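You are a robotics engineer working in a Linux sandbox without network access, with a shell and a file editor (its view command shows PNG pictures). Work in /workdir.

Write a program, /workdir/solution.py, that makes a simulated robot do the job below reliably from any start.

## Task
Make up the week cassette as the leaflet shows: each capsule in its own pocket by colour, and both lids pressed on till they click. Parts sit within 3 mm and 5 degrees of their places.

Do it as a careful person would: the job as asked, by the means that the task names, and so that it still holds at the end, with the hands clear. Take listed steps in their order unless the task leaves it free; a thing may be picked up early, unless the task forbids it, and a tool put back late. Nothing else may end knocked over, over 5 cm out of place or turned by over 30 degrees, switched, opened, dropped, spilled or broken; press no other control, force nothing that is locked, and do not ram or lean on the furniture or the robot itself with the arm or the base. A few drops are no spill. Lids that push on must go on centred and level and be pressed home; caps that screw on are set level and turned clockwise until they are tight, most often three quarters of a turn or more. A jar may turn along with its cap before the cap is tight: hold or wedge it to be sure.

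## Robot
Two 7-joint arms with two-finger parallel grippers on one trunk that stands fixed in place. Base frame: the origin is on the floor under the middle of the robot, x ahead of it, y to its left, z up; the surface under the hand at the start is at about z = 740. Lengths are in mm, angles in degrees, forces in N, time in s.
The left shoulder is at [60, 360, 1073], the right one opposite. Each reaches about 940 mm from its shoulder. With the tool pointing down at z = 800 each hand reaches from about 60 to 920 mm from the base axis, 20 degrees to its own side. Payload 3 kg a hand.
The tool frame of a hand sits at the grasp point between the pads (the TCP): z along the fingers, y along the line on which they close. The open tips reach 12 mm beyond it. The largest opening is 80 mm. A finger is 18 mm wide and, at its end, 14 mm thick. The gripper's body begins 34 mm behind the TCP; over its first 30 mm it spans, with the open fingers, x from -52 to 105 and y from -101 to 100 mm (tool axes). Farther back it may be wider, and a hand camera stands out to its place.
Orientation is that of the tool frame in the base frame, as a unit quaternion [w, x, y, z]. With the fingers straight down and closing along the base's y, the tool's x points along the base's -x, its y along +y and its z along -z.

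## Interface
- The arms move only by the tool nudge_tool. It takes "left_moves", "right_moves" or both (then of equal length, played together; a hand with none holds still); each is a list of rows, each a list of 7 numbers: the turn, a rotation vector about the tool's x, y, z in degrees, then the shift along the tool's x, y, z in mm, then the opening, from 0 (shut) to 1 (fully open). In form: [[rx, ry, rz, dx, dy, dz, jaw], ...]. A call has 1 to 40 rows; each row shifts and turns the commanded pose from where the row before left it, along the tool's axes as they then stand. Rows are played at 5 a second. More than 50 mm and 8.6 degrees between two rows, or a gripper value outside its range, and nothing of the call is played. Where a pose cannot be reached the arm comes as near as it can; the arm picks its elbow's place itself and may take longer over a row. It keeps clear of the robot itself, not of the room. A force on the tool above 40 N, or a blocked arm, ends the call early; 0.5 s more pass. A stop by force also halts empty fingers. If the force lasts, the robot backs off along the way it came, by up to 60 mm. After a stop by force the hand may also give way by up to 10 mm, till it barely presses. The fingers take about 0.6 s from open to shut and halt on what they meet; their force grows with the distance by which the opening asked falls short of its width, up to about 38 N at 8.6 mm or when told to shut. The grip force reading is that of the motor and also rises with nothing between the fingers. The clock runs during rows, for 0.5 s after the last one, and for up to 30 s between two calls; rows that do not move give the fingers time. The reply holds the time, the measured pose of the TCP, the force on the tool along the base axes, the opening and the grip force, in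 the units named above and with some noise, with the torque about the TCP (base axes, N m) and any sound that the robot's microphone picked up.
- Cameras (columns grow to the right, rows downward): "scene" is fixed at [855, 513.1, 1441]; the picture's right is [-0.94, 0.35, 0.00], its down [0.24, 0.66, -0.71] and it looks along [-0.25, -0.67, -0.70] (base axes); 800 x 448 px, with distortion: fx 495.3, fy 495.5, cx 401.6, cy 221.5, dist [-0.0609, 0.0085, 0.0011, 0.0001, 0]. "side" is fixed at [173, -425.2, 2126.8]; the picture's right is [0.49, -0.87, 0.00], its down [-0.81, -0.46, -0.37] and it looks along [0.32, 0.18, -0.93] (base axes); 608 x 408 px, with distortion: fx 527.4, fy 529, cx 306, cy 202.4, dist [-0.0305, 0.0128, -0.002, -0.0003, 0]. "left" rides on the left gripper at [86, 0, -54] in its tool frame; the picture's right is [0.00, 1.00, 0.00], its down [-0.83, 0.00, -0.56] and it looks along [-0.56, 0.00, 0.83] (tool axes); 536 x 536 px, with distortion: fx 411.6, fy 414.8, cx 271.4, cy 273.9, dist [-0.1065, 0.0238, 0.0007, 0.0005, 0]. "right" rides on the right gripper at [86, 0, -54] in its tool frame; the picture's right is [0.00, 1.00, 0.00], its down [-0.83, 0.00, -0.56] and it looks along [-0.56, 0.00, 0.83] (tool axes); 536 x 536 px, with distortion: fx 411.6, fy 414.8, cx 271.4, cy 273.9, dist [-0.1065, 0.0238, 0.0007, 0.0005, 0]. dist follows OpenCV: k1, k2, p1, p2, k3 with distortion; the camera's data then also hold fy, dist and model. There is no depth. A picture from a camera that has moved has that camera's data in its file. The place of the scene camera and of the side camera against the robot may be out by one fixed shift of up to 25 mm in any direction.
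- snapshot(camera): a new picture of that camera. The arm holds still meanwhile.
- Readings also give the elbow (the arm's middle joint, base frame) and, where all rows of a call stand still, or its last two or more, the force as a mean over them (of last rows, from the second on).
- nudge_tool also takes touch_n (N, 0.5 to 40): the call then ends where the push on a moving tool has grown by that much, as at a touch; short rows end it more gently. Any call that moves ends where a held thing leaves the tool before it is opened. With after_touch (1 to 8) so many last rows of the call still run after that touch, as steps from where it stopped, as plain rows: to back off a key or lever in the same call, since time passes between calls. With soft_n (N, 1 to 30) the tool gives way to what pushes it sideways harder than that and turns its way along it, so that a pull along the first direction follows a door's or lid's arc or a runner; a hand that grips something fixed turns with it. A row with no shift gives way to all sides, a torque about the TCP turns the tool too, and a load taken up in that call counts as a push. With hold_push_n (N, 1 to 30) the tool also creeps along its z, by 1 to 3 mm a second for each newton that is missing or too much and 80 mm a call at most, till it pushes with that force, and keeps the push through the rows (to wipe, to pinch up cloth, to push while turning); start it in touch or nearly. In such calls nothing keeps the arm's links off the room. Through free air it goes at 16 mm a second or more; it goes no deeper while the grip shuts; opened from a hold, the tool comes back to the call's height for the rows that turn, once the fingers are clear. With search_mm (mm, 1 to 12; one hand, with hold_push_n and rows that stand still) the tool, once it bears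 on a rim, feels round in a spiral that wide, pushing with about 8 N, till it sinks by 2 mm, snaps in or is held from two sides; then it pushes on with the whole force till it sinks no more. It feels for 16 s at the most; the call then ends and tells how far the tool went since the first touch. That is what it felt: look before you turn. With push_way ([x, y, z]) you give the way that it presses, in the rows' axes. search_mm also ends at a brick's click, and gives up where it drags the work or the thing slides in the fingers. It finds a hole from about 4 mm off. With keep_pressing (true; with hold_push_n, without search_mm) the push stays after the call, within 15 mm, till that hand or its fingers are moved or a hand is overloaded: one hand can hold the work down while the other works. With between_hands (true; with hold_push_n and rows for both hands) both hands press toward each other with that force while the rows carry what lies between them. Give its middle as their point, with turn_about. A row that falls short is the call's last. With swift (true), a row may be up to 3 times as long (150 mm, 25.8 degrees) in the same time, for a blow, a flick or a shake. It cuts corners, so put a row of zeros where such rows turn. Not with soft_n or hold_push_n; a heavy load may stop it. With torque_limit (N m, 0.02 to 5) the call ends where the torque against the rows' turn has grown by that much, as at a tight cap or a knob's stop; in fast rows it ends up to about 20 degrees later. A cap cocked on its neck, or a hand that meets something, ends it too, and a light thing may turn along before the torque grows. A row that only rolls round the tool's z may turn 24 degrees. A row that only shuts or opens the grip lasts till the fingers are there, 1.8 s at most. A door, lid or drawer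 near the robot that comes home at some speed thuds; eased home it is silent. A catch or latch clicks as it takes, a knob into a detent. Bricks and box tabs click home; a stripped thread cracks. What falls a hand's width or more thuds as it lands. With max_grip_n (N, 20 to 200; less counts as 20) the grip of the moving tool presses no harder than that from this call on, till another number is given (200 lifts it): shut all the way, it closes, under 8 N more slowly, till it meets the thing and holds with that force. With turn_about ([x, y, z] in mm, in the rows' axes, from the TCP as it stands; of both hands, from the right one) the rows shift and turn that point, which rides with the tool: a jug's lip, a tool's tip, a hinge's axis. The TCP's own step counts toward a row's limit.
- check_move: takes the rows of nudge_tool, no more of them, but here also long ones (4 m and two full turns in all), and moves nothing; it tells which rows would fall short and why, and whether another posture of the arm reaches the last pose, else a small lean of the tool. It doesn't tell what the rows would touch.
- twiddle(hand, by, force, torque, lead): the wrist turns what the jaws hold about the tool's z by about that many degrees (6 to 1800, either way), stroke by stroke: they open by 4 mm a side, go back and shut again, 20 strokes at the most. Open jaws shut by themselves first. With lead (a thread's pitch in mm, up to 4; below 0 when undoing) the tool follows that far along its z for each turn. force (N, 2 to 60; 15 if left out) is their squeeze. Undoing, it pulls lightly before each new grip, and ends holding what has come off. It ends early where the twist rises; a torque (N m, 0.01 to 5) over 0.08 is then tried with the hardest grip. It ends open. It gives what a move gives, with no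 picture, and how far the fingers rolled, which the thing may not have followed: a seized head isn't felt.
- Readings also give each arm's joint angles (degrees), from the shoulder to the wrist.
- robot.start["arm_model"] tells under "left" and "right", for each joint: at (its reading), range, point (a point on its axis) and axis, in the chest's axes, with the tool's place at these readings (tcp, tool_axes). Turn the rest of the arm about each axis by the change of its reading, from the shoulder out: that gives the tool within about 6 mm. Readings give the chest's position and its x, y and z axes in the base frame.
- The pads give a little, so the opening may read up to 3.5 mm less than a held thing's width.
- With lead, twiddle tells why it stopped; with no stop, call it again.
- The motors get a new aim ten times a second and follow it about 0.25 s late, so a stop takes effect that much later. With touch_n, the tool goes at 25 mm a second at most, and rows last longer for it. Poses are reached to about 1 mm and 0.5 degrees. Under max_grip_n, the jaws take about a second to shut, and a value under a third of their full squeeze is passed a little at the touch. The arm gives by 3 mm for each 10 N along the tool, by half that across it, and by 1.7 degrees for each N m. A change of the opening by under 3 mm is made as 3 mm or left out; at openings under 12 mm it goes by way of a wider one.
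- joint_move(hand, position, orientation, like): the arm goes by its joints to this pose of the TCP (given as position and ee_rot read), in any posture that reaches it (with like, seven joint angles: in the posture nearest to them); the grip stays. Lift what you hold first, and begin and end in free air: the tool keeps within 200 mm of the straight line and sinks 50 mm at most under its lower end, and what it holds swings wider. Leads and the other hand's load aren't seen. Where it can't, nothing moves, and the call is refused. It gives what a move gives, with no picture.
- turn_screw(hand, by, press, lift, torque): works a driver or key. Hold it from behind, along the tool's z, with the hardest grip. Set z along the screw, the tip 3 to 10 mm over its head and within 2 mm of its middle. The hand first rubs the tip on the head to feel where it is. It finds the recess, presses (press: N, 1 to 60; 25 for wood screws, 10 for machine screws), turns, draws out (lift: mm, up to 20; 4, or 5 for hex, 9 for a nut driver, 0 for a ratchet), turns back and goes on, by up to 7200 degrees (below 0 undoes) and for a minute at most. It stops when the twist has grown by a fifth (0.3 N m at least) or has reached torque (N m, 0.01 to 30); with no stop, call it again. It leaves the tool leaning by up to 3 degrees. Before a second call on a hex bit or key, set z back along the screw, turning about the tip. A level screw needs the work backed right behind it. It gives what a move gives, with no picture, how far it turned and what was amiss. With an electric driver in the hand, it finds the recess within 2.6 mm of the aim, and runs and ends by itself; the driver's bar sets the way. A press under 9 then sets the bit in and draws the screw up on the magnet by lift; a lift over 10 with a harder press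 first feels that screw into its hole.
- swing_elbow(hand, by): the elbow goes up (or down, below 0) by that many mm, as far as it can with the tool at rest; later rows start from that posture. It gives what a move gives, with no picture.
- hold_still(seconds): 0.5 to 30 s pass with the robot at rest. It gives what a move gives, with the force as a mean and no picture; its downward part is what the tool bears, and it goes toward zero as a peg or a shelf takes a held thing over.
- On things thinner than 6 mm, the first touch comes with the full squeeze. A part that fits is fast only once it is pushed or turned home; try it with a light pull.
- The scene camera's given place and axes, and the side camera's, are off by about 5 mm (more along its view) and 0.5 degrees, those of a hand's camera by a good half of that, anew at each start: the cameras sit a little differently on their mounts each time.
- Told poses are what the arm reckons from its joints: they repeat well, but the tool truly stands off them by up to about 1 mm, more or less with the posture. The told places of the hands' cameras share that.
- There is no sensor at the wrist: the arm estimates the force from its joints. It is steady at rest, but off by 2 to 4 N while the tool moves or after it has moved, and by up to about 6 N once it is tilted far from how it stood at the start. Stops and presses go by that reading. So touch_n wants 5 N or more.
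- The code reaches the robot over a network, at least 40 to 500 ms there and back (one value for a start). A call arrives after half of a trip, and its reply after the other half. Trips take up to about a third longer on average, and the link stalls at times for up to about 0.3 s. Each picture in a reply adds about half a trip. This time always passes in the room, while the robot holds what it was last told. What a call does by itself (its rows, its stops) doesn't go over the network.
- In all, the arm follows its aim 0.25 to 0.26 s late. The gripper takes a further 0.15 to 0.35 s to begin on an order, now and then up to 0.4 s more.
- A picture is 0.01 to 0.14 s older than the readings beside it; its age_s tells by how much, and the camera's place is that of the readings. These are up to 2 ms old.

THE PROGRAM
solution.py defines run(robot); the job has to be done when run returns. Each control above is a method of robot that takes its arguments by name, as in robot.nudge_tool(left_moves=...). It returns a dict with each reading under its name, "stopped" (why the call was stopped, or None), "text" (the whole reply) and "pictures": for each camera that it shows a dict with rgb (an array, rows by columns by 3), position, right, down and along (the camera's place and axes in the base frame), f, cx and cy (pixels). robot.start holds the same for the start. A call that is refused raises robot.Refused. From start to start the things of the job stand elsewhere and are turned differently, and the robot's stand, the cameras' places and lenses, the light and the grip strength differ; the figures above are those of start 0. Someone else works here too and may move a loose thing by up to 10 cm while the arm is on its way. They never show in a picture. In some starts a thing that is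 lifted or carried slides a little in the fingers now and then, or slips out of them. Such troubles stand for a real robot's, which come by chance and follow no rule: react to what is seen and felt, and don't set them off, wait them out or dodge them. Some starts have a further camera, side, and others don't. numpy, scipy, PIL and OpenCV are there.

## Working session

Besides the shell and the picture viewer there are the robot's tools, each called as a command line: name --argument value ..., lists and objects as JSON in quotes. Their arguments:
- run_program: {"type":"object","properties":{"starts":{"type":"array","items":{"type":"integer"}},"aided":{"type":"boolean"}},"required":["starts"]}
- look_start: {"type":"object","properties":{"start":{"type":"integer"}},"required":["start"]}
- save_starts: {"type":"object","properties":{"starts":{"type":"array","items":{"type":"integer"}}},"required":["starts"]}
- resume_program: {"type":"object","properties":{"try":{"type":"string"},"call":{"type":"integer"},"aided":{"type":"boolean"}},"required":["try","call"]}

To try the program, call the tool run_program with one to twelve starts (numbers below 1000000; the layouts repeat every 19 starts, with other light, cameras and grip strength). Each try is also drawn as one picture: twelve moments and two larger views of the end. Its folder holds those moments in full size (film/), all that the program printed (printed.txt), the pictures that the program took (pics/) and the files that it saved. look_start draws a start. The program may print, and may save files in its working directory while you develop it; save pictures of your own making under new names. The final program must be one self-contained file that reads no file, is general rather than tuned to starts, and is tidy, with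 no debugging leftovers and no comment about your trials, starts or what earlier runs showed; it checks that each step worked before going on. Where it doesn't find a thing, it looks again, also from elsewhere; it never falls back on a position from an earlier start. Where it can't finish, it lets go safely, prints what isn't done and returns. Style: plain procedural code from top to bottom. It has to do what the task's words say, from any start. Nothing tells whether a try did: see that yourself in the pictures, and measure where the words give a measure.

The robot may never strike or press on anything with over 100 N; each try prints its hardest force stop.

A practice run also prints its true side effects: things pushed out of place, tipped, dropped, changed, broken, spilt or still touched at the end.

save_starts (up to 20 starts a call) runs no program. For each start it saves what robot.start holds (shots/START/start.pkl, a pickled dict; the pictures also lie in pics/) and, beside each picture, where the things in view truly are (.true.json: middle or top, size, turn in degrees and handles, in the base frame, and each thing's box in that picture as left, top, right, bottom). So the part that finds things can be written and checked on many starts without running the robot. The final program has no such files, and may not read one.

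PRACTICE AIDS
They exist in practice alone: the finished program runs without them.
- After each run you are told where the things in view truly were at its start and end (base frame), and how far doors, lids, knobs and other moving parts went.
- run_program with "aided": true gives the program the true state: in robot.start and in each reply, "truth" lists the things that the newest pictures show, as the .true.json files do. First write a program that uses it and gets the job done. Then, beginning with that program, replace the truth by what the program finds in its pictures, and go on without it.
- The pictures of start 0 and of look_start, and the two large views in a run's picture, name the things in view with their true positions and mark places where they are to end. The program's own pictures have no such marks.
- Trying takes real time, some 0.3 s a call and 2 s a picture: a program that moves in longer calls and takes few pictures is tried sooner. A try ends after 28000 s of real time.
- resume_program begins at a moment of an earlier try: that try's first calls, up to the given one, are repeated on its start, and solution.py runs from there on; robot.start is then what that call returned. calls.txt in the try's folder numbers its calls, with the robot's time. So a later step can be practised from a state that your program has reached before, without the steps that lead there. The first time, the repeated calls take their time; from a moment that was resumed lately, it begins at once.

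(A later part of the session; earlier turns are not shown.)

```bash
cd /workdir; cat src/a_head.py src/b_geom.py src/c_view.py src/d_models.py
```

```text
"""Make up the week cassette as the leaflet shows: strips, morning capsules, evening capsules, lids.

Lengths are in mm, angles in degrees, and a pose is a 4 x 4 matrix.  The frame of the cassette, the mat, a strip
or a lid lies in the middle of its top, with z up and x along it, away from the tab.  The frame of a capsule lies
in its middle, with x along it.  The frame of a hand lies at the grasp point, with z up the fingers, y along the
line on which they close and the camera on the side of -x.
"""
import cv2
import numpy as np
from scipy.spatial.transform import Rotation

TABLE = 740.0
WORK_AREA = (300, 950, -760, 480)
UP = np.array([0.0, 0.0, 1.0])

CASSETTE, STRIP, POCKET, LID, HANDLE = (96, 62), (80, 19), (8.4, 15.9), (83, 21.7), (16, 6)  # half sizes
MAT, SHEET = (140, 135), (210, 148.5)
CASSETTE_HEIGHT, STRIP_HEIGHT, LID_HEIGHT, HANDLE_HEIGHT = 14.0, 18.0, 7.5, 11.9
RIM_HEIGHT, RIM_WIDTH, MAT_FLOOR = 8.0, 4.0, 4.0
CAPSULE_RADIUS, CAPSULE_CORE = 4.7, 7.9
STRIP_SEAT, LID_SEAT, CAPSULE_SEAT = 10.0, 2.0, -6.0  # height of each over the top of what takes it
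FLOORS = (4, 0, 8, 14, 24)  # heights on which a loose strip or lid may rest: tray, table, rim, cassette, strips
ROWS = {"morning": 30.0, "evening": -30.0}
POCKETS = 22.0 * np.arange(-3, 4)
DRAWING_SCALE, DRAWING_PLACE = 0.718, 126.0  # the picture from above, right of the sheet's middle

HUES = {"red": 6, "evening": 132, "green": 242, "morning": 280}  # as angles in the plane of log(R / G) and log(B / G)
CONTRAST_AXES = np.array([(0.25, 1, -0.5), (0.25, 0, 1), (0.25, -1, -0.5)])  # shade counts less than hue

TOOL_AXES = np.diag([-1.0, 1.0, -1.0, 1.0])
SIDES = {"left": 1, "right": -1}
FINGER_TIP, FINGER_WIDTH, FINGER_THICKNESS = 12.4, 18.0, 14.0
HAND_CORNERS = np.array([(-105, 0, 34), (-105, 35, 34), (-32, 101, 34), (32, 101, 34), (52, 30, 34), (52, 0, 34),
                         (9, 30, -12), (-9, 30, -12)])
HAND_HULL = np.vstack([np.linspace(HAND_CORNERS[:-1], HAND_CORNERS[1:], 6).reshape(-1, 3) * (1, side, 1) for side in (1, -1)])
GRIP_FORCE = 20
RESTING_JOINTS = (10, -5, 0, 130, 0, 55, 0)  # of the left arm
TURN_COSTS = (0, 0.7, 2.5, 16, 18, 16, 12)  # of taking a capsule with the hand turned from it by 0, 15, ... 90 degrees


# ---------------------------------------------------------------- poses

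def pose(position=(0, 0, 0), yaw=0.0, lean=(0, 0)):
    """A pose turned by yaw about the vertical and then tipped by a level rotation vector."""
    matrix = np.eye(4)
    turn = Rotation.from_rotvec([lean[0], lean[1], 0], degrees=True) * Rotation.from_euler("z", yaw, degrees=True)
    matrix[:3, :3] = turn.as_matrix()
    matrix[:3, 3] = position
    return matrix


def lean_of(frame):
    axis = np.cross(UP, frame[:3, 2])
    size = np.linalg.norm(axis)
    return axis[:2] / max(size, 1e-9) * np.degrees(np.arctan2(size, frame[2, 2]))


def yaw_of(frame):
    upright = pose(lean=-lean_of(frame)) @ frame
    return np.degrees(np.arctan2(upright[1, 0], upright[0, 0]))


def level(frame):
    return pose(frame[:3, 3], yaw_of(frame))


def wrap(angle, period=360.0):
    return (angle + period / 2) % period - period / 2


def shifted(frame, shift):
    """The frame moved along the base axes."""
    return pose(shift) @ frame


def carry(frame, points):
    return np.asarray(points, float) @ frame[:3, :3].T + frame[:3, 3]


def inverse(frame):
    return np.linalg.inv(frame)


def unit(vectors):
    return vectors / np.maximum(np.linalg.norm(vectors, axis=-1, keepdims=True), 1e-9)


def gap(first, second):
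    """Distance and angle between two poses."""
    step = inverse(first) @ second
    return np.linalg.norm(step[:3, 3]), np.degrees(Rotation.from_matrix(step[:3, :3]).magnitude())


def grid(xs, ys, zs):
    return np.stack(np.meshgrid(xs, ys, zs, indexing="ij"), -1).reshape(-1, 3).astype(float)


def box_distance(frame, half, points):
    """How far points lie outside a thing's footprint, seen from above; below zero inside it."""
    excess = np.abs(carry(inverse(level(frame)), points)[..., :2]) - half
    return np.linalg.norm(np.maximum(excess, 0), axis=-1) + np.minimum(excess.max(axis=-1), 0)


# ---------------------------------------------------------------- pictures

def camera_pose(picture):
    frame = pose(picture["position"])
    axes = np.column_stack([picture["right"], picture["down"], picture["along"]])
    frame[:3, :3] = Rotation.from_matrix(axes).as_matrix()
    return frame


def make_view(picture, hand, mount, gain=1.0):
    """A hand camera's picture with its pose and a mask of the parts that may be used."""
    rgb = cv2.GaussianBlur(np.asarray(picture["rgb"] * gain, np.float32), (0, 0), 0.6) + 4
    lens = [[picture["f"], 0, picture["cx"]], [0, picture.get("fy", picture["f"]), picture["cy"]], [0, 0, 1]]
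    return {"rgb": rgb, "hand": hand, "camera": hand @ mount, "lens": np.array(lens, float),
            "dist": np.array(picture.get("dist", np.zeros(5)), float),
            "free": np.pad(np.ones((rgb.shape[0] - 6, rgb.shape[1] - 6), np.uint8), 3)}


def project(view, points):
    local = carry(inverse(view["camera"]), points)
    depth = np.maximum(local[..., 2], 1.0)
    x, y = np.clip(local[..., 0] / depth, -3, 3), np.clip(local[..., 1] / depth, -3, 3)
    k1, k2, p1, p2, k3 = view["dist"]
    r2 = x * x + y * y
    scale = 1 + r2 * (k1 + r2 * (k2 + r2 * k3))
    bent = np.stack([x * scale + 2 * p1 * x * y + p2 * (r2 + 2 * x * x),
                     y * scale + p1 * (r2 + 2 * y * y) + 2 * p2 * x * y], -1)
    return bent * np.diag(view["lens"])[:2] + view["lens"][:2, 2]


def rays(view, pixels):
    flat = cv2.undistortPoints(np.asarray(pixels, float).reshape(-1, 1, 2), view["lens"], view["dist"]).reshape(-1, 2)
    return unit(np.column_stack([flat, np.ones(len(flat))]) @ view["camera"][:3, :3].T)


def hiding(view, *bodies):
    """The view without the parts that these convex bodies cover."""
    free = view["free"].copy()
    for corners in bodies:
        cv2.fillConvexPoly(free, cv2.convexHull(np.round(project(view, corners)).astype(np.int32)), 0)
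    return dict(view, free=free)


def hiding_fingers(view, opening):
    y = opening / 2 - 0.7
    pad = np.vstack([grid((-10, 10), (y, y + 16), (7.5, -9.5)), grid((-4, 4), (y, y + 16), -13)])
    shank = np.vstack([grid((-11, 11), (y + 7, y + 16), 5), grid((-14, 14), (y + 20, y + 45), 32)])
    return hiding(view, *[carry(view["hand"], part * (1, side, 1)) for part in (pad, shank) for side in (1, -1)])


def from_hand(view):
    """The view in the frame of the hand that took it."""
    return dict(view, hand=np.eye(4), camera=inverse(view["hand"]) @ view["camera"])


def sample(image, pixels, mode=cv2.INTER_LINEAR):
    """Values of an image at a table (rows x columns x 2) of pixel places."""
    return cv2.remap(image, pixels.astype(np.float32), None, mode)


def is_free(view, pixels):
    return sample(view["free"], pixels[None], cv2.INTER_NEAREST)[0] > 0


# ---------------------------------------------------------------- fitting outlines to edges

def line(start, end, step=4.0):
    """Rows of point and direction along a straight edge."""
    start, end = np.array(start, float), np.array(end, float)
    count = max(1, round(np.linalg.norm(end - start) / step))
    points = start + (np.arange(count)[:, None] + 0.5) / count * (end - start)
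    return np.hstack([points, np.tile(unit(end - start), (count, 1))])


def rectangle(x, y, z, half_x, half_y, corner, step=4.0):
    a, b = half_x - corner, half_y - corner
    return np.vstack([line((x - a, y + side * half_y, z), (x + a, y + side * half_y, z), step) for side in (1, -1)]
                     + [line((x + side * half_x, y - b, z), (x + side * half_x, y + b, z), step) for side in (1, -1)])


def find_edges(view, points, tangents, reach):
    """For each outline point: the pixels to the best edge within reach (mm), and how a shift in space alters that."""
    pixels = project(view, points)
    slopes = np.stack([project(view, points + 0.1 * axis) - pixels for axis in np.eye(3)], -1) / 0.1
    along = unit(np.einsum("nij,nj->ni", slopes, tangents))
    across = np.column_stack([along[:, 1], -along[:, 0]])
    slope = np.einsum("ni,nij->nj", across, slopes)
    seen = is_free(view, pixels + 2 * across) & is_free(view, pixels - 2 * across)
    span = np.clip(reach * np.linalg.norm(slope, axis=1, keepdims=True), 1.5, 30)
    widest = span[seen].max(initial=1.5)
    steps = np.arange(-widest - 1.5, widest + 1.6, 0.5)
    path = pixels[:, None] + steps[None, :, None] * across[:, None]
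    profile = sum(sample(view["rgb"], path + k * along[:, None], cv2.INTER_CUBIC) for k in (-2, -1, 0, 1, 2)) / 5
    strength = np.linalg.norm(profile[:, 4:] - profile[:, :-4], axis=2) / (np.abs(profile).mean(axis=(1, 2))[:, None] + 8)
    before, middle, after = strength[:, :-2], strength[:, 1:-1], strength[:, 2:]
    offsets = steps[3:-3] + 0.25 * (before - after) / np.minimum(before - 2 * middle + after, -1e-9)
    peaks = (middle >= before) & (middle >= after) & (middle > 0.08) & (np.abs(offsets) <= span)
    peaks &= sample(view["free"], path[:, 3:-3], cv2.INTER_NEAREST) > 0
    best = np.argmax(peaks * np.sqrt(middle) * np.exp(-np.minimum((offsets / span) ** 2, 9)), axis=1)
    return offsets[np.arange(len(points)), best], slope, seen, seen & peaks.any(axis=1)


def fit_outline(views, outline, start, spread, reaches):
    """Move a pose till its outline lies on the edges in the views.

    outline(eye) gives the edges that are seen from a camera at that place in the thing's frame; spread tells
    how far the pose may stand from the start along and about its own axes.  Returns the pose, the share of
    the visible outline that lies on an edge, and the share of the outline that is visible.
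    """
    frame, moved = start, np.zeros(6)
    stiffness = np.diag(1 / np.square(spread))
    share = shown = 0.0
    for reach in reaches:
        rows, misses, visible, total = [], [], 0, 0
        for view in views:
            edges = outline(carry(inverse(frame), view["camera"][:3, 3]))
            offset, slope, seen, found = find_edges(view, carry(frame, edges[:, :3]), edges[:, 3:] @ frame[:3, :3].T, reach)
            scale = np.linalg.norm(slope[found], axis=1)
            slope = slope[found] @ frame[:3, :3] / scale[:, None]
            rows.append(np.hstack([slope, np.radians(np.cross(edges[found, :3], slope))]))
            misses.append(offset[found] / scale)
            visible, total = visible + seen.sum(), total + len(edges)
        rows, misses = np.vstack(rows), np.concatenate(misses)
        if len(misses) < 8:
            return frame, 0.0, visible / total
        step = np.zeros(6)
        for width in np.geomspace(max(reach, 0.3), max(reach / 6, 0.3), 6):
            weights = 4 / (1 + np.square((misses - rows @ step) / width)) ** 2
            step = np.linalg.solve(rows.T * weights @ rows + stiffness, rows.T * weights @ misses - stiffness @ moved)
        change = pose(step[:3])
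        change[:3, :3] = Rotation.from_rotvec(step[3:], degrees=True).as_matrix()
        frame, moved = frame @ change, moved + step
        share, shown = np.sum(np.abs(misses - rows @ step) < 0.7) / visible, visible / total
    return frame, share, shown


def best_fit(views, outline, starts, spread, reaches, enough):
    """The first fit from several starts that has so large a share, or else the best."""
    fits = []
    for start in starts:
        fits.append(fit_outline(views, outline, start, spread, reaches))
        if fits[-1][1] >= enough:
            break
    return max(fits, key=lambda fit: fit[1])


# ---------------------------------------------------------------- outlines of the things

def pad_outline(opening):
    edges = []
    for side in (1, -1):
        flip = np.array([1, side, 1])
        y = opening / 2
        edges += [line(flip * (9, y + 1, 6.1), flip * (9, y + 7, 6.1), 1.0),
                  line(flip * (-9, y + 9.3, 5), flip * (-9, y + 9.3, -7), 1.0),
                  line(flip * (-9, y + 1.5, -8.55), flip * (-9, y + 8, -8.55), 1.0)]
    return np.vstack(edges)


def beside(eye, edges):
    """How far the eye stands outside each side of a rectangle."""
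    outward = np.sign(edges[:, :3]) * (1 - np.abs(edges[:, 3:])) * (1, 1, 0)
    return np.sum(outward * (eye - edges[:, :3]), axis=1)


def box_outline(eye, z, half_x, half_y, corner, depth, step=4.0):
    """The outer silhouette of a box; where one of its sides is seen broadly, that side's upper edge as well."""
    edges = rectangle(0, 0, z, half_x, half_y, corner, step)
    broad = depth * beside(eye, edges) / (eye[2] - z)
    silhouette = edges - np.outer(broad > 0, (0, 0, depth, 0, 0, 0))
    return np.vstack([silhouette[broad < 2.5], edges[broad >= 2.5]])


def seat_of(name):
    """A strip's pose in the frame of the cassette."""
    return pose((0, ROWS[name], STRIP_SEAT))


def cassette_outline(eye, seated=()):
    edges, strips = [box_outline(eye, 0, *CASSETTE, 8, CASSETTE_HEIGHT)], []
    for name, y in ROWS.items():
        if name in seated:
            seat = seat_of(name)[:3, 3]
            strips.append(strip_outline(eye - seat) + (*seat, 0, 0, 0))
        else:
            edges += [line((-78, y + side * 19.5, 0), (78, y + side * 19.5, 0)) for side in (1, -1)]
            edges += [line((-80.3, y + side * 9, 0), (-80.3, y + side * 18, 0)) for side in (1, -1)]
            edges += [line((80.3, y - 18, 0), (80.3, y + 18, 0))]
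    edges = np.vstack(edges)
    for name in seated:
        sight = edges[:, :3] + (eye - edges[:, :3]) * (STRIP_SEAT - edges[:, 2:3]) / (eye[2] - edges[:, 2:3])
        edges = edges[box_distance(seat_of(name), STRIP, sight) > 2]
    return np.vstack([edges] + strips)


def strip_outline(eye):
    return np.vstack([box_outline(eye, 0, *STRIP, 4, STRIP_SEAT)] + [rectangle(x, 0, 0, *POCKET, 4) for x in POCKETS])


def silhouette(eye, half, corner, depth, step):
    """The outer edges of a box: its upper ones on the far sides, its lower ones on the near sides."""
    edges = rectangle(0, 0, 0, *half, corner, step)
    edges[beside(eye, edges) > 0, 2] = -depth
    return edges


def lid_outline(eye):
    skirt = silhouette(eye, LID, 5, LID_HEIGHT, 3.0)
    behind = skirt[:, :3] + (eye - skirt[:, :3]) * (HANDLE_HEIGHT / 2 / eye[2])
    clear = (np.abs(behind[:, 0]) > 26) | (np.abs(behind[:, 1]) > 14)
    return np.vstack([skirt[clear]] + [rectangle(0, 0, z, *HANDLE, 1.5, 2.0) for z in (0, HANDLE_HEIGHT)])


def mat_outline(eye):
    return silhouette(eye, MAT, 16, RIM_HEIGHT, 5.0)


def capsule_outline(eye):
    ahead = unit(eye)
    side = unit(np.cross(ahead, (1, 0, 0)))
    endwise = np.cross(side, ahead)
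    end = np.array([CAPSULE_CORE, 0, 0])
    edges = [line(sign * CAPSULE_RADIUS * side - end, sign * CAPSULE_RADIUS * side + end, 1.6) for sign in (1, -1)]
    angles = np.radians(np.linspace(-80, 80, 10))[:, None]
    for sign in (1, -1):
        points = sign * (end + CAPSULE_RADIUS * (np.cos(angles) * endwise + np.sin(angles) * side))
        edges.append(np.hstack([points, np.cos(angles) * side - np.sin(angles) * endwise]))
    return np.vstack(edges)


def drawing_outline(eye):
    """The filled strips as the leaflet draws them from above."""
    edges = [rectangle(0, y, 0, *STRIP, 4) for y in ROWS.values()]
    return np.vstack(edges + [rectangle(x, y, 0, CAPSULE_RADIUS, 12.5, 3) for x in POCKETS for y in ROWS.values()])


def find_mount(pictures, told, opening):
    """The true place of a hand camera on its gripper, from where its pictures show the dark finger pads."""
    views = [make_view(picture, np.eye(4), told) for picture in pictures]
    edges = pad_outline(opening)
    light = np.mean([np.log(view["rgb"].mean(axis=2) + 8) for view in views], axis=0)
    pixels = project(views[0], edges[:, :3])
    along = unit(project(views[0], edges[:, :3] + 0.1 * edges[:, 3:]) - pixels)
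    outward = np.column_stack([along[:, 1], -along[:, 0]])
    middles = project(views[0], np.sign(edges[:, 1:2]) * (0, opening / 2 + 4, 0))
    outward *= np.sign(np.sum(outward * (pixels - middles), axis=1, keepdims=True))
    shifts = grid(np.arange(-10, 10.1, 0.5), np.arange(-10, 10.1, 0.5), np.arange(-17, 17.1, 1.0)) @ told[:3, :3].T
    contrast = []
    for part in np.array_split(shifts, 16):
        places = project(views[0], edges[None, ::2, :3] + part[:, None])
        step = sample(light, places + 2.5 * outward[::2]) - sample(light, places - 2.5 * outward[::2])
        contrast.append(np.clip(step, -0.5, 0.5).mean(axis=1))
    shift = shifts[np.argmax(np.concatenate(contrast))]
    lens = pose(told[:3, 3])
    edges[:, :3] -= told[:3, 3]
    found, share, _ = fit_outline(views, lambda eye: edges, shifted(lens, shift), [3] * 3 + [0.1] * 3, (1.0, 0.6, 0.5))
    return lens @ inverse(found) @ told, share
```

```bash
cd /workdir; cat src/e_search.py
```

```text
# ---------------------------------------------------------------- searching the table

def plane_points(area, step, z):
    x, y = np.meshgrid(np.arange(area[0], area[1], step), np.arange(area[2], area[3], step))
    return np.stack([x, y, np.full(x.shape, z)], -1)


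def edge_field(views, points, faint):
    """The directions of the edges on a plane, as vectors of twice their angle, blended from all views."""
    field, total = np.zeros(points.shape[:2] + (2,), np.float32), np.full(points.shape[:2], 1e-9, np.float32)
    for view in views:
        pixels = project(view, points)
        flat = cv2.GaussianBlur(np.log(sample(view["rgb"], pixels) + 8), (0, 0), 0.6)
        dx, dy = cv2.Sobel(flat, cv2.CV_32F, 1, 0) / 4, cv2.Sobel(flat, cv2.CV_32F, 0, 1) / 4
        xx, yy, xy = (dx * dx).sum(axis=2), (dy * dy).sum(axis=2), (dx * dy).sum(axis=2)
        weight = cv2.erode(sample(view["free"], pixels, cv2.INTER_NEAREST), np.ones((5, 5), np.uint8))
        weight = weight * (200 / np.linalg.norm(points - view["camera"][:3, 3], axis=2)) ** 6
        field += np.dstack([xx - yy, 2 * xy]) * (weight / (xx + yy + faint ** 2))[..., None]
        total += weight
    return cv2.GaussianBlur(field / total[..., None], (0, 0), 0.7)


def search(views, outline, z, area, step, turn_step, least, faint=0.2):
    """Level poses at height z at which an outline matches the edges in the views, the best first."""
    points = plane_points(area, step, z)
    field = edge_field(views, points, faint)
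    edges = outline(1e5 * UP)
    edges = edges[np.abs(edges[:, 2]) < 8]
    half = int(np.linalg.norm(edges[:, :2], axis=1).max() / step) + 2
    best, yaws = np.zeros(field.shape[:2], np.float32), np.zeros(field.shape[:2])
    for yaw in np.arange(0, 180, turn_step):
        cells = np.round(carry(pose(yaw=yaw), edges[:, :3]) / step).astype(int) + half
        doubled = 2 * (np.arctan2(edges[:, 4], edges[:, 3]) + np.radians(yaw + 90))
        score = 0
        for channel, values in enumerate((np.cos(doubled), np.sin(doubled))):
            kernel = np.zeros((2 * half + 1, 2 * half + 1), np.float32)
            np.add.at(kernel, (cells[:, 1], cells[:, 0]), values / len(edges))
            score = score + cv2.filter2D(field[..., channel], -1, kernel, borderType=cv2.BORDER_CONSTANT)
        yaws[score > best] = yaw
        best = np.maximum(best, score)
    peaks = np.argwhere((best > least) & (best == cv2.dilate(best, np.ones((9, 9), np.uint8))))
    peaks = sorted(map(tuple, peaks), key=lambda cell: -best[cell])
    return [pose(points[cell], yaws[cell]) for cell in peaks]


def colour_at(views, points):
    """The median colour at some points in space, in the view that shows them best; None if none does."""
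    for view in sorted(views, key=lambda view: np.linalg.norm(view["camera"][:3, 3] - points.mean(axis=0))):
        pixels = project(view, points)
        seen = is_free(view, pixels)
        if seen.mean() > 0.5:
            return np.median(sample(view["rgb"], pixels[seen][None])[0], axis=0)
    return None


def find_gain(pictures, mount, opening):
    """The factors that take a camera's colour cast out, from the finger pads, which are a neutral grey."""
    pads = grid(-9, np.outer((1, -1), opening / 2 + np.arange(2, 7)).ravel(), np.arange(-6, 5))
    greys = np.array([colour_at([make_view(picture, np.eye(4), mount)], pads) - 4 for picture in pictures])
    return np.median(greys.mean(axis=1, keepdims=True) / greys, axis=0)


def hue_of(colour, least=0.18):
    """The name of the nearest hue, or "grey" where the colour is not that strong."""
    red, _, blue = np.log(colour / colour[1])
    if np.hypot(red, blue) < least:
        return "grey"
    return min(HUES, key=lambda name: abs(wrap(HUES[name] - np.degrees(np.arctan2(blue, red)))))


def strip_colour(views, frame):
    """Whose colour a strip or a bay at this pose has: the morning's yellow or the evening's blue."""
    colour = colour_at(views, carry(frame, grid(POCKETS[1:] - 11, (-8, 0, 8), 0)))
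    hue = None if colour is None else hue_of(colour, 0.1)
    return hue if hue in ROWS else None


def capsule_colour(colour, ground):
    """The name of a capsule's colour; None for a colour that no capsule has."""
    hue = hue_of(colour)
    if hue == "grey":
        return "black" if colour.mean() < ground.mean() else "white"
    return None if hue in ROWS else hue


def has_tab(view, strip):
    """Whether the end of a strip that lies toward -x in this frame has the tab; None where it is not seen."""
    top = colour_at([view], carry(strip, grid((-78, -77), np.arange(-12, 13, 3), 0)))
    tab, *flanks = [colour_at([view], carry(strip, grid((-86, -85, -84), y + np.arange(-2, 3), -13))) for y in (0, 13, -13)]
    if any(colour is None for colour in (top, tab, *flanks)):
        return None
    warmth = [np.log(colour[0] / colour[2]) for colour in (top, tab, np.mean(flanks, axis=0))]
    LOG('tab', np.array(warmth))  #DBG
    return abs(warmth[1] - warmth[0]) < abs(warmth[1] - warmth[2]) or (warmth[1] - warmth[2]) / (warmth[0] - warmth[2]) > 0.4


def relief(views, strips):
    """How surely the pockets of strips at these poses lie darker than their rims, from -1 to 1."""
    rims, walls = (np.vstack([rectangle(x, 0, 0, *np.add(POCKET, grow), 4 + grow, 3.0) for x in POCKETS])[:, :3]
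                   for grow in (1.3, -1.3))
    steps = []
    for view in views:
        for strip in strips:
            pixels = np.array([project(view, carry(strip, points)) for points in (rims, walls)])
            rim, wall = np.log(sample(view["rgb"], pixels)).mean(axis=2)
            steps += list((rim - wall)[is_free(view, pixels[0]) & is_free(view, pixels[1])])
    return np.clip(5 * np.array(steps), -1, 1).mean() if steps else 0.0


def find_cassette(views, area, seated):
    def outline(eye):
        return cassette_outline(eye, seated)

    for guess in search(views, cassette_outline, TABLE + CASSETTE_HEIGHT, area, 1.5, 3, 0.2)[:4]:
        bays = [strip_colour(views, guess @ pose((0, y, 0))) for y in ROWS.values()]
        if set(bays) == set(ROWS):
            guess = guess if bays[0] == "morning" else guess @ pose(yaw=180)
            frame, share, _ = fit_outline(views, outline, guess, (5, 5, 1, 0.1, 0.1, 3), (5, 3, 2, 1.5))
            if share > 0.4:
                return frame
    return None


def sunk(frame, half, height):
    """How far the lowest corner of a box lies under the table's top."""
    return TABLE - carry(frame, grid((-half[0], half[0]), (-half[1], half[1]), -height))[:, 2].min()


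def fit_resting(views, outline, guess, half, height):
    """Fit a strip or lid that looks like a level guess, be it flat or leaning on something.  Returns merit and pose."""
    views = [view for view in views if is_free(view, project(view, carry(guess, grid((-40, 0, 40), 0, 0)))).any()]
    best = (0.0, guess)
    for lean in [(roll, tip) for roll in (0, 12, -12, 24, -24) for tip in (0, 5, -5) if views]:
        sight = min((view["camera"][:3, 3] - guess[:3, 3] for view in views), key=np.linalg.norm)
        tipped = guess @ pose(lean=lean)
        for lift in np.array(FLOORS) + sunk(tipped, half, height):
            if abs(lift) < 9 and best[0] < 0.85:
                start = shifted(tipped, sight * lift / sight[2])
                frame, share, _ = fit_outline(views, outline, start, (3, 3, 2, 4, 2, 3), (4, 2, 1.2, 1))
                merit = share - 0.03 * max(0, sunk(frame, half, height) - 1) - np.linalg.norm(lean_of(frame)) / 400
                best = max(best, (merit, frame), key=merit_of)
    return best


def merit_of(fit):
    return fit[0]


def fit_strip(views, guess):
    return fit_resting(views, strip_outline, guess, STRIP, STRIP_HEIGHT)


def find_strip(views, area, name):
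    """The pose of a loose strip that stands on its base, on the table or on something; None if it is not seen."""
    best = (0.55, None)
    for floor in (2, 9, 16, 23):
        guesses = search(views, strip_outline, TABLE + floor + STRIP_HEIGHT, area, 1.5, 3, 0.35)[:20]
        for guess in [guess for guess in guesses if strip_colour(views, guess) == name][:2]:
            if best[0] < 0.8:
                best = max(best, fit_strip(views, guess), key=merit_of)
    LOG('strip', name, round(best[0], 2), end=' ')  #DBG
    return best[1]


def mottling(views, strip):
    """Above zero if this face of a strip shows pockets, below zero if it is plain, zero if it is not seen."""
    marks = []
    for view in views:
        pixels = project(view, carry(strip, grid(np.arange(-66, 67, 2), 8, 0)))
        seen = is_free(view, pixels)
        if unit(carry(inverse(strip), view["camera"][:3, 3]))[2] > 0.2 and seen.mean() > 0.5:
            shade = np.log(sample(view["rgb"], pixels[seen][None])[0].mean(axis=1))
            marks.append(np.mean(np.abs(shade[4:] - shade[:-4])) - 0.05)
    LOG('mottling', np.array(marks), end=' ')  #DBG
    return np.mean(marks) if marks else 0.0


def find_tipped_strip(views, area, name):
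    """The pose of a strip that lies on its side; None if it is not seen."""
    def outline(eye):
        return box_outline(eye, 0, STRIP[0], STRIP_HEIGHT / 2, 4, 2 * STRIP[1])

    for guess in search(views, outline, TABLE + 2 + 2 * STRIP[1], area, 1.5, 3, 0.5)[:8]:
        if strip_colour(views, guess) == name:
            side, share, _ = fit_outline(views, outline, guess, (3, 3, 3, 0.5, 0.5, 3), (4, 2, 1.5))
            LOG('on side', PS(side), round(share, 2), end=' ')  #DBG
            if share > 0.7:
                faces = [side @ pose(yaw=yaw) @ pose((0, STRIP_HEIGHT / 2, -STRIP[1]), 0, (-90, 0)) for yaw in (0, 180)]
                return max(faces, key=lambda face: mottling(views, face))
    return None


def paleness(views, lid):
    """How much paler a lid's handle is than what lies around it, on the side where that is least; -1 if not grey."""
    xs, ys, z = np.arange(-12, 13, 3), np.arange(-3, 4, 1.5), HANDLE_HEIGHT / 2
    rises, tints = [], []
    for view in views:
        eye = carry(inverse(lid), view["camera"][:3, 3])
        x, y = np.abs(eye[:2]) / eye[2] * z + HANDLE + 2.5
        parts = [grid(xs, ys, z), grid(xs, y, z), grid(xs, -y, z), grid(x, ys, z), grid(-x, ys, z)]
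        pixels = [project(view, carry(lid, part)) for part in parts]
        if is_free(view, np.vstack(pixels)).all():
            core, *sides = [np.log(sample(view["rgb"], part[None])[0]) for part in pixels]
            rises.append([core.min(axis=1).mean() - side.min(axis=1).mean() for side in sides])
            tints.append(np.ptp(core, axis=1).mean())
    DBS['tint'] = np.mean(tints) if tints else 9  #DBG
    return np.mean(rises, axis=0).min() if rises and np.mean(tints) < 0.3 else -1.0


def stark(views):
    """The views with their contrast doubled, which brings out the edges of a clear lid."""
    return [dict(view, rgb=view["rgb"] ** 2 / 100) for view in views]


def fit_lid(views, guess):
    """Merit and pose of a lid; a pale handle adds to its merit."""
    merit, lid = fit_resting(stark(views), lid_outline, guess, LID, LID_HEIGHT)
    return merit + min(paleness(views, lid), 0.15), lid


def find_lids(views, area):
    """Merit and pose of all that looks like a lid."""
    lids = []
    for floor in (2, 9, 16, 23):
        for guess in search(views, lid_outline, TABLE + floor + LID_HEIGHT, area, 1.5, 3, 0.2, 0.04)[:60]:
            known = any(merit > 0.9 and box_distance(lid, LID, guess[:3, 3]) < 10 for merit, lid in lids)
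            if not known and paleness(views, guess) > 0.02:
                lids.append(fit_lid(views, guess))
    lids.sort(key=merit_of, reverse=True)
    return [(merit, lid) for index, (merit, lid) in enumerate(lids)
            if merit > 0.45 and all(box_distance(other, LID, lid[:3, 3]) > 10 for _, other in lids[:index])]


def hue_only(views):
    """The views with their shading taken out."""
    return [dict(view, rgb=100 * view["rgb"] / view["rgb"].mean(axis=2, keepdims=True)) for view in views]


def find_mat(views, area):
    views = hue_only(views)
    for guess in search(views, mat_outline, TABLE + RIM_HEIGHT, area, 2.0, 1.5, 0.3, 0.1)[:1]:
        frame, share, _ = fit_outline(views, mat_outline, guess, (5, 5, 0.1, 0.02, 0.02, 2), (8, 4, 2))
        if share > 0.3:
            return frame
    return None


def judge_capsule(view, frame):
    """The colour of the capsule at this pose and how well it stands out from the ground on its weakest side."""
    rim = capsule_outline(carry(inverse(frame), view["camera"][:3, 3]))[:, :3]
    axis = np.clip(rim, -CAPSULE_CORE, CAPSULE_CORE) * (1, 0, 0)
    inner, outer = (project(view, carry(frame, axis + scale * (rim - axis))) for scale in (0.6, 1.5))
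    if not is_free(view, outer).all():
        return None, 0.0
    inside, outside = (sample(view["rgb"], pixels[None])[0] for pixels in (inner, outer))
    colour = np.median(inside, axis=0)
    mottle, contrast = (np.linalg.norm(np.log(part / colour) @ CONTRAST_AXES, axis=1) for part in (inside, outside))
    contrast = contrast.reshape(4, -1)
    sides = np.concatenate([np.median(contrast[:2], axis=1), np.median(contrast[2:, 3:-3], axis=1)])
    clearness = sides.min() - max(0.1, 0.4 * sides.max(), 1.6 * np.median(mottle))
    return capsule_colour(colour, np.median(outside, axis=0)), clearness


def find_capsules(view, area, z):
    """The capsules that one view shows near height z, each with its pose and its colour."""
    found = []
    for guess in search([view], capsule_outline, z, area, 1.0, 15, 0.4)[:40]:
        frame, share, _ = fit_outline([view], capsule_outline, guess, (3, 3, 0.1, 0.01, 0.1, 15), (3, 2, 1.5))
        colour, clearness = judge_capsule(view, frame)
        if share > 0.6 and colour and clearness > 0:
            found.append((-share * clearness, {"pose": frame, "colour": colour}))
    return apart([capsule for _, capsule in sorted(found, key=lambda pair: pair[0])])


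def capsule_skew(view, frame):
    """By how much a capsule is turned from this pose: the turn at which the streaks along it line up best."""
    patch, yaws, sharpness = plane_points((-9, 9.1, -6.5, 6.6), 0.25, 0), np.arange(-15, 15.1, 0.5), []
    for yaw in yaws:
        shade = np.log(sample(view["rgb"], project(view, carry(frame @ pose(yaw=yaw), patch)), cv2.INTER_CUBIC).clip(1))
        steps = shade[2:] - shade[:-2]
        steps /= np.linalg.norm(steps, axis=2, keepdims=True) + 0.15
        sharpness.append(np.sum(steps.mean(axis=1) ** 2))
    return yaws[np.argmax(sharpness)]


def apart(capsules):
    """The capsules without those that overlap an earlier one."""
    kept = []
    for capsule in capsules:
        if all(np.linalg.norm(capsule["pose"][:2, 3] - other["pose"][:2, 3]) > 8.5 for other in kept):
            kept.append(capsule)
    return kept


def find_sheet(first, second):
    """The leaflet's plane, from two views: origin on the table, x to the reader's right, y up the sheet."""
    sift = cv2.SIFT_create(2500)
    found = [sift.detectAndCompute(np.clip(view["rgb"].mean(axis=2), 0, 255).astype(np.uint8), view["free"])
             for view in (first, second)]
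    if min(len(keys) for keys, _ in found) < 40:
        return None
    pairs = [a for a, b in cv2.BFMatcher().knnMatch(found[0][1], found[1][1], k=2) if a.distance < 0.8 * b.distance]
    if len(pairs) < 40:
        return None
    u = rays(first, [found[0][0][pair.queryIdx].pt for pair in pairs])
    v = rays(second, [found[1][0][pair.trainIdx].pt for pair in pairs])
    base, normal = second["camera"][:3, 3] - first["camera"][:3, 3], np.cross(u, v)
    depth = np.sum(np.cross(base, v) * normal, axis=1) / np.maximum(np.sum(normal * normal, axis=1), 1e-9)
    points = first["camera"][:3, 3] + depth[:, None] * u
    points = points[(np.abs(unit(normal) @ base) < 3) & (depth > 100) & (depth < 700) & (points[:, 2] > TABLE + 30)]
    if len(points) < 30:
        return None
    trios = points[np.random.default_rng(0).integers(len(points), size=(300, 3))]
    normals = np.cross(trios[:, 1] - trios[:, 0], trios[:, 2] - trios[:, 0])
    near = np.abs(np.einsum("tpi,ti->tp", points - trios[:, :1], normals)) < 2 * np.linalg.norm(normals, axis=1)[:, None]
    points = points[near[np.argmax(near.sum(axis=1))]]
    if len(points) < 30:
        return None
    middle = points.mean(axis=0)
    facing = np.linalg.svd(points - middle, full_matrices=False)[2][2]
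    facing *= np.sign(facing @ (first["camera"][:3, 3] - middle))
    right = unit(np.cross(UP, facing))
    upward = np.cross(facing, right)
    sheet = pose(middle - upward * (middle[2] - TABLE) / upward[2])
    sheet[:3, :3] = np.column_stack([right, upward, facing])
    return sheet


def read_drawing(views, sheet):
    """The middle of the sheet's foot, and the colours of both rows from the tab on, as its picture from above shows."""
    flat = []
    for view in views:
        camera = inverse(sheet) @ view["camera"]
        camera[:3, 3] /= DRAWING_SCALE
        flat.append(dict(view, camera=camera))
    for guess in search(flat, drawing_outline, 0, (-480, 480, 0, 420), 1.5, 180, 0.5)[:1]:
        plan = {}
        for name, y in ROWS.items():
            row = guess @ pose((0, y, 0))
            ground = colour_at(flat, carry(row, grid(POCKETS[1:] - 11, (-8, 0, 8), 0)))
            colours = [colour_at(flat, carry(row, grid(x + np.arange(-1, 2), np.arange(-8, 9, 2), 0))) for x in POCKETS]
            if strip_colour(flat, row) != name or any(colour is None for colour in colours):
                return None
            plan[name] = [capsule_colour(colour, 0.78 * ground) for colour in colours]
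        if all(None not in row for row in plan.values()):
            return sheet @ pose((guess[0, 3] * DRAWING_SCALE - DRAWING_PLACE, 0, 0)), plan
    return None
```

```bash
cd /workdir; cat src/f_arms.py src/g_survey.py
```

```text
# ---------------------------------------------------------------- arms

def hand_pose(work, hand):
    w, x, y, z = work["reading"][hand + "_ee_rot"]
    frame = pose(work["reading"][hand + "_position"])
    frame[:3, :3] = Rotation.from_quat([x, y, z, w]).as_matrix()
    return frame @ TOOL_AXES


def grip_width(work, hand):
    return work["reading"][hand + "_width"]


def outward(work, hand, frame):
    """The level direction from an arm's shoulder to a place."""
    return unit((frame[:3, 3] - work["shoulder"][hand]) * (1, 1, 0))


def easy_yaw(work, hand, frame):
    """The hand's yaw at which its wrist stands in the middle of its range."""
    x, y, _ = outward(work, hand, frame)
    return np.degrees(np.arctan2(y, x)) - 45 * SIDES[hand]


def sheet_gap(work, frame):
    """How far a hand at this pose keeps from the leaflet."""
    if work["sheet"] is None:
        return np.inf
    hull = carry(inverse(work["sheet"]) @ frame, HAND_HULL)
    return np.min(np.maximum(hull[:, 2], np.abs(hull[:, 0]) - SHEET[0] - 4))


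def strain(work, hand, frame):
    """How awkward a pose is for an arm: 0 when easy, infinite when out of reach or too near the leaflet."""
    wrist = frame[:3, 3] + 207 * frame[:3, 2] - 88 * outward(work, hand, frame)
    stretch = np.linalg.norm(wrist - work["shoulder"][hand])
    twist = abs(wrap(yaw_of(frame) - easy_yaw(work, hand, frame)))
    room = sheet_gap(work, frame)
    if stretch > 712 or room < 5:
        return np.inf
    return (max(0, stretch - 685) / 8 + twist / 200 + max(0, twist - 140) ** 2 / 30 + max(0, 25 - room) / 6
            + np.linalg.norm(lean_of(frame)) / 4)


def leanings(work, hand, frame):
    """Ways to tip the fingers outward, which adds reach and takes the hand back from the leaflet."""
    return [angle * np.cross(outward(work, hand, frame), UP)[:2] for angle in (0, 6, 12, 20)]


def play(work, hand, rows, **options):
    """Play rows of turn and shift, with the fingers as they were last told.  Returns why it stopped, or None."""
    rows = [[*map(float, row), work["opening"][hand] / 80] for row in rows]
    if SLIP(work, hand, rows): return work["reading"]["stopped"] or "slip"  #DBG
    for first in range(0, len(rows), 40):
        work["reading"] = work["robot"].nudge_tool(**{hand + "_moves": rows[first:first + 40]}, **options)
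        work["heard"] += work["reading"].get("heard") or ""
        if work["reading"].get("heard"): LOG('heard', work["reading"]["heard"])  #DBG
        if work["reading"]["stopped"]:
            LOG('stopped', hand, work["reading"]["stopped"].replace("the force on the tool changed by as much as was asked; the commanded pose now lies on the row's line, as far along as the tool got", "touch")[8:], PS(hand_pose(work, hand)))  #DBG
            break
    return work["reading"]["stopped"]


def row_between(first, second):
    step = inverse(first @ TOOL_AXES) @ second @ TOOL_AXES
    return [*Rotation.from_matrix(step[:3, :3]).as_rotvec(degrees=True), *step[:3, 3]]


def move(work, hand, *goals, step=35.0):
    """Go through the poses in straight lines, turning the way that the wrist allows and keeping off the leaflet."""
    here = last = hand_pose(work, hand)
    expected = easy_yaw(work, hand, here) + SIDES[hand] * (work["reading"][hand + "_joint angles"][6] + 45)
    yaw = expected + wrap(yaw_of(here) - expected)
    rows = []
    for goal in goals:
        turn, tip = wrap(yaw_of(goal) - yaw), lean_of(goal) - lean_of(here)
        if abs(turn) > 15:
            turn = easy_yaw(work, hand, goal) + wrap(yaw_of(goal) - easy_yaw(work, hand, goal)) - yaw
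        shift = goal[:3, 3] - here[:3, 3]
        count = int(max(np.linalg.norm(shift) / step, (abs(turn) + np.linalg.norm(tip)) / 8)) + 1
        for part in np.arange(1, count + 1) / count:
            frame = pose(here[:3, 3] + part * shift, yaw + part * turn, lean_of(here) + part * tip)
            if sheet_gap(work, frame) < 2:
                frame = shifted(frame, (2 - sheet_gap(work, frame)) * work["sheet"][:3, 2])
            pieces = int(gap(last, frame)[0] / 48) + 1
            rows += [np.divide(row_between(last, frame), pieces)] * pieces
            last = frame
        rows.append([0] * 6)
        here, yaw = goal, yaw + turn
    stopped = play(work, hand, rows)
    if gap(hand_pose(work, hand), goals[-1])[0] > 4: LOG('off goal', hand, PS(goals[-1]), PS(hand_pose(work, hand)), work["reading"][hand + "_joint angles"])  #DBG
    return not stopped


def settle(work, hand, goal, within):
    """Correct the hand's pose till it is within so many mm of the goal.  Tells whether it came near."""
    for _ in range(4):
        distance, angle = gap(hand_pose(work, hand), goal)
        if distance < within and angle < 0.6 * within:
            return True
        if not move(work, hand, goal):
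            return False
    distance, angle = gap(hand_pose(work, hand), goal)
    LOG('settle', round(distance, 2), round(angle, 2))  #DBG
    return distance < within + 1.5 and angle < within + 0.5


def raised(frame, height):
    return shifted(frame, height * UP)


def rise(work, hand, z):
    """Go straight up to that height, if the hand is lower."""
    here = hand_pose(work, hand)
    return here[2, 3] > z - 2 or move(work, hand, raised(here, z - here[2, 3]), step=15.0)


def is_contorted(work, hand):
    return abs(work["reading"][hand + "_joint angles"][2]) > 45


def travel(work, hand, goal):
    """Take an empty hand to a pose by way of a height at which it passes over everything."""
    if work["busy"] not in (hand, None):
        park(work, work["busy"])
    if is_contorted(work, hand):
        park(work, hand)
    work["busy"] = hand
    rise(work, hand, TABLE + 70)
    if goal[2, 3] < TABLE + 70:
        return move(work, hand, raised(goal, TABLE + 70 - goal[2, 3]), goal)
    return move(work, hand, goal)


def park(work, hand):
    """Take an arm out of the way, and there back to its usual posture if it has drifted from that."""
    place = (540, 520 * SIDES[hand], TABLE + 210)
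    rise(work, hand, TABLE + 130)
    move(work, hand, pose(place))
    work["busy"] = None
    if is_contorted(work, hand):
        LOG('CONTORTED', work["reading"][hand + "_joint angles"])  #DBG
        like = [angle * SIDES[hand] ** (joint + 1) for joint, angle in enumerate(RESTING_JOINTS)]
        work["reading"] = work["robot"].joint_move(hand=hand, position=list(place), orientation=[0, 0, 1, 0], like=like)
        LOG('now', work["reading"][hand + "_joint angles"], work["reading"]["stopped"])  #DBG


def lower(work, hand, depth, careful, force=8, way=-UP):
    """Go down by depth, the last part of it slowly, and stop at a touch.  Tells whether there was one."""
    down = (hand_pose(work, hand) @ TOOL_AXES)[:3, :3].T @ way
    rows = []
    for length, step in ((depth - careful, 4.0), (min(depth, careful), 1.3)):
        count = int(np.ceil(max(length, 0) / step))
        rows += [[0, 0, 0, *(down * length / max(count, 1))]] * count
    return bool(rows) and bool(play(work, hand, rows, touch_n=force))


def feel_down(work, hand, seat, near, force):
    """Lower a held part to where the hand is at the seat pose; where it catches, shift it a little and go on."""
    for x, y in ((0, 0), (1.8, 0), (-3.6, 0), (1.8, 1.3), (0, -2.6)):
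        if x or y:
            play(work, hand, [[0, 0, 0, x, y, 0]])
        lower(work, hand, hand_pose(work, hand)[2, 3] - seat[2, 3] + 3, 15, force)
        LOG('lowered', PS(inverse(seat) @ hand_pose(work, hand)), work["reading"][hand + "_force"], work["reading"].get("heard"))  #DBG
        if hand_pose(work, hand)[2, 3] < seat[2, 3] + near:
            return True
    return False


def set_fingers(work, hand, opening):
    work["opening"][hand] = opening
    play(work, hand, [[0] * 6] * 3, max_grip_n=GRIP_FORCE)
    return grip_width(work, hand)


def look(work, hand, picture=None):
    """A view from a hand's camera, of a new picture unless one is given."""
    picture = picture or work["robot"].snapshot(camera=hand)["pictures"][hand]
    view = make_view(picture, camera_pose(picture) @ inverse(work["told"][hand]), work["mount"][hand], work["gain"][hand])
    KEEP(work, hand, picture, view)  #DBG
    return dict(hiding_fingers(view, grip_width(work, hand)), whole=view["free"])


# ---------------------------------------------------------------- keeping track of the things

def area_around(point, half):
    return (max(point[0] - half, WORK_AREA[0] - 60), point[0] + half, point[1] - half, point[1] + half)


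def overhead(work, hand, point, height, yaw=0.0):
    """A pose from which the camera looks steeply down on a point, drawn in to where the arm reaches."""
    frame = pose((point[0], point[1], TABLE + height), yaw) @ pose(lean=(0, 15))
    for _ in range(60):
        if strain(work, hand, frame) < 8:
            break
        frame = shifted(frame, -10 * outward(work, hand, frame))
    return frame


def look_around(work, hand, point, round_number):
    """Three views of the surroundings of a point; later rounds look from other sides."""
    views = []
    yaw = (0, -50, 50)[round_number % 3]
    for offset in ((-60, 90), (-60, -90), (60, 0)):
        travel(work, hand, overhead(work, hand, carry(pose(point, yaw), (*offset, 0)), 225, yaw))
        views.append(look(work, hand))
    return views


def survey(work, round_number):
    """Views of the whole table; the first ones also tell how each camera sits on its hand."""
    views = []
    shift, yaw = ((0, 0), (35, -25), (-35, 25))[round_number % 3]
    for hand, places in (("left", ((450, 260), (680, 280), (640, 120))),
                         ("right", ((450, -560), (680, -560), (680, -290), (680, -20), (450, -20), (450, -290)))):
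        pictures, mounts = [], []
        work["opening"][hand] = 80
        for x, y in places:
            travel(work, hand, overhead(work, hand, (x, y + shift), 225, yaw))
            play(work, hand, [[0] * 6])
            pictures.append(work["robot"].snapshot(camera=hand)["pictures"][hand])
            mounts.append(inverse(hand_pose(work, hand)) @ camera_pose(pictures[-1]))
        if hand not in work["mount"]:
            told = pose(np.mean([mount[:3, 3] for mount in mounts], axis=0))
            told[:3, :3] = Rotation.from_matrix([mount[:3, :3] for mount in mounts]).mean().as_matrix()
            mount, share = find_mount(pictures, told, grip_width(work, hand))
            LOG('mount', hand, (mount - told)[:3, 3], share)  #DBG
            if share < 0.7:
                continue
            work["told"][hand], work["mount"][hand] = told, mount
            work["gain"][hand] = find_gain(pictures, mount, grip_width(work, hand))
        views += [look(work, hand, picture) for picture in pictures]
    return views


def read_leaflet(work):
    for middle in (-170, -280, -60):
        views = []
        for y in (middle + 60, middle - 60):
            travel(work, "right", pose((690, y, TABLE + 250), lean=(0, -20)))
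            views.append(look(work, "right"))
        sheet = find_sheet(*views)
        found = None if sheet is None else read_drawing(views, sheet)
        if found:
            work["sheet"], work["plan"] = found
            LOG('leaflet', work["sheet"][:2, 3], work["plan"])  #DBG
            return True
    return False


def footprints(work):
    """Pose and half size of the cassette and of the loose strips and lids."""
    things = [(strip, (STRIP[0] + 8, STRIP[1])) for strip in work["strips"].values()]
    things += [(lid, LID) for lid in work["lids"]]
    return things + ([] if work["cassette"] is None else [(work["cassette"], CASSETTE)])


def without_sheet(work, view):
    """The view without the leaflet, whose pictures look like the things themselves."""
    camera = inverse(work["sheet"]) @ view["camera"]
    rows, columns = np.indices(view["free"].shape)
    ways = rays(dict(view, camera=camera), np.dstack([columns, rows]))
    hits = camera[:3, 3] - ways * camera[2, 3] / np.minimum(ways[:, 2:], -1e-6)
    clear = (np.abs(hits[:, 0]) > SHEET[0] + 10) | (hits[:, 1] < 0)
    return dict(view, free=view["free"] * clear.reshape(rows.shape))


def note_parts(work, views):
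    """Take note of the cassette, the mat and the loose strips and lids that these views show."""
    for key, found in (("cassette", find_cassette(views, WORK_AREA, work["seated"])), ("mat", find_mat(views, WORK_AREA))):
        if found is not None:
            work[key] = found
    if work["cassette"] is None:
        return
    for name in [name for name in ROWS if name not in work["seated"]]:
        for finder in (find_strip, find_tipped_strip):
            strip = finder(views, WORK_AREA, name)
            if strip is not None:
                work["strips"][name] = strip
                break
    lids = [(merit - 0.1 * sum(box_distance(doubt, LID, lid[:3, 3]) < 0 for doubt in work["doubts"]), lid)
            for merit, lid in find_lids(views, WORK_AREA)
            if all(gap(work["cassette"] @ seat_of(name), lid)[0] > 15 for name in work["closed"])]
    LOG('lids', *['%.2f' % m + PS(l) for m, l in lids])  #DBG
    work["lids"] = [lid for _, lid in sorted(lids, key=merit_of, reverse=True)[:len(ROWS) - len(work["closed"])]]
    LOG('parts', PS(work["cassette"]), 'mat', PS(work["mat"]), *[k[0] + PS(s) for k, s in work["strips"].items()], *map(PS, work["lids"]))  #DBG


def floor_under(work, point):
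    on_mat = work["mat"] is not None and box_distance(work["mat"], MAT, point) < 0
    return TABLE + MAT_FLOOR * on_mat


def is_gone(view, capsule):
    """Whether a view shows a capsule's place clearly, and no capsule there."""
    point = capsule["pose"][:3, 3]
    ring = point + rectangle(0, 0, 0, 18, 18, 4, 8.0)[:, :3]
    if unit(view["camera"][:3, 3] - point)[2] < 0.77 or not is_free(view, project(view, ring)).all():
        return False
    return fit_outline([view], capsule_outline, capsule["pose"], (3, 3, 0.1, 0.01, 0.1, 8), (5, 3, 1.5))[1] < 0.7


def note_capsules(work, views):
    """Bring the list of loose capsules up to date with what these views show."""
    seen = []
    for view in views:
        eye = view["camera"][:3, 3]
        middle = eye + view["camera"][:3, 2] * (TABLE - eye[2]) / view["camera"][2, 2]
        area = area_around(middle, 0.85 * (eye[2] - TABLE))
        for capsule in find_capsules(view, area, TABLE + 7):
            place = capsule["pose"][:3, 3]
            if all(box_distance(frame, half, place) > 2 for frame, half in footprints(work)):
                place += (place - eye) * (floor_under(work, place) + CAPSULE_RADIUS - place[2]) / (place[2] - eye[2])
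                seen.append((np.linalg.norm(place - eye), capsule))
    older = [old for old in work["capsules"] if not any(is_gone(view, old) for view in views)]
    work["capsules"] = apart([capsule for _, capsule in sorted(seen, key=lambda pair: pair[0])] + older)


def track_cassette(work, views):
    """Refit the cassette where it was last seen.  False if these views don't show it there."""
    def outline(eye):
        return cassette_outline(eye, work["seated"])

    def merit(fit):
        return fit[1] + relief(views, [fit[0] @ seat_of(name) for name in work["seated"]])

    starts = [work["cassette"] @ pose(shift) for shift in grid((0, -4, 4), (0, -4, 4), 0)]
    fits = [fit_outline(views, outline, start, (3, 3, 0.7, 0.2, 0.2, 2), (4, 2, 1.2, 1)) for start in starts]
    frame, share, shown = max(fits, key=merit)
    LOG('cassette', PS(frame), round(share, 2), round(shown, 2), 'pol', round(merit((frame, 0)), 2), 'first', round(merit(fits[0]), 2), TRUE(work, 'cassette', frame))  #DBG
    if share < 0.65 or shown < 0.1 or work["seated"] and merit((frame, share)) < 1.25:
        return False
    work["cassette"] = level(frame)
    return True


def find_cassette_again(work, hand, held=None):
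    """Look for the cassette around its last place; held: the corners of what the hand holds, in its frame."""
    for round_number in range(3):
        views = look_around(work, hand, work["cassette"][:3, 3], round_number)
        if held is not None:
            views = [hiding(view, carry(view["hand"], held)) for view in views]
        frame = find_cassette(views, area_around(work["cassette"][:3, 3], 280), work["seated"])
        LOG('cassette again', PS(frame))  #DBG
        if frame is not None:
            work["cassette"] = level(frame)
            return True
    return False


def take_stock(work, round_number):
    """Survey the table.  Tells whether all that is still needed was seen."""
    views = survey(work, round_number)
    if len(work["mount"]) < len(SIDES):
        return False
    if work["plan"] is None and not read_leaflet(work):
        return False
    views = [without_sheet(work, view) for view in views]
    note_parts(work, views)
    note_capsules(work, views)
    LOG('capsules', *[c["colour"][0:3] + str(c["pose"][:2, 3].round().astype(int)) for c in work["capsules"]])  #DBG
    wanted = [colour for name in ROWS for index, colour in enumerate(work["plan"][name])
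              if (name, index) not in work["filled"]]
    loose = [capsule["colour"] for capsule in work["capsules"]]
    return (work["cassette"] is not None and work["mat"] is not None
            and len(work["strips"]) + len(work["seated"]) == len(work["lids"]) + len(work["closed"]) == len(ROWS)
            and all(loose.count(colour) >= wanted.count(colour) for colour in wanted))
```

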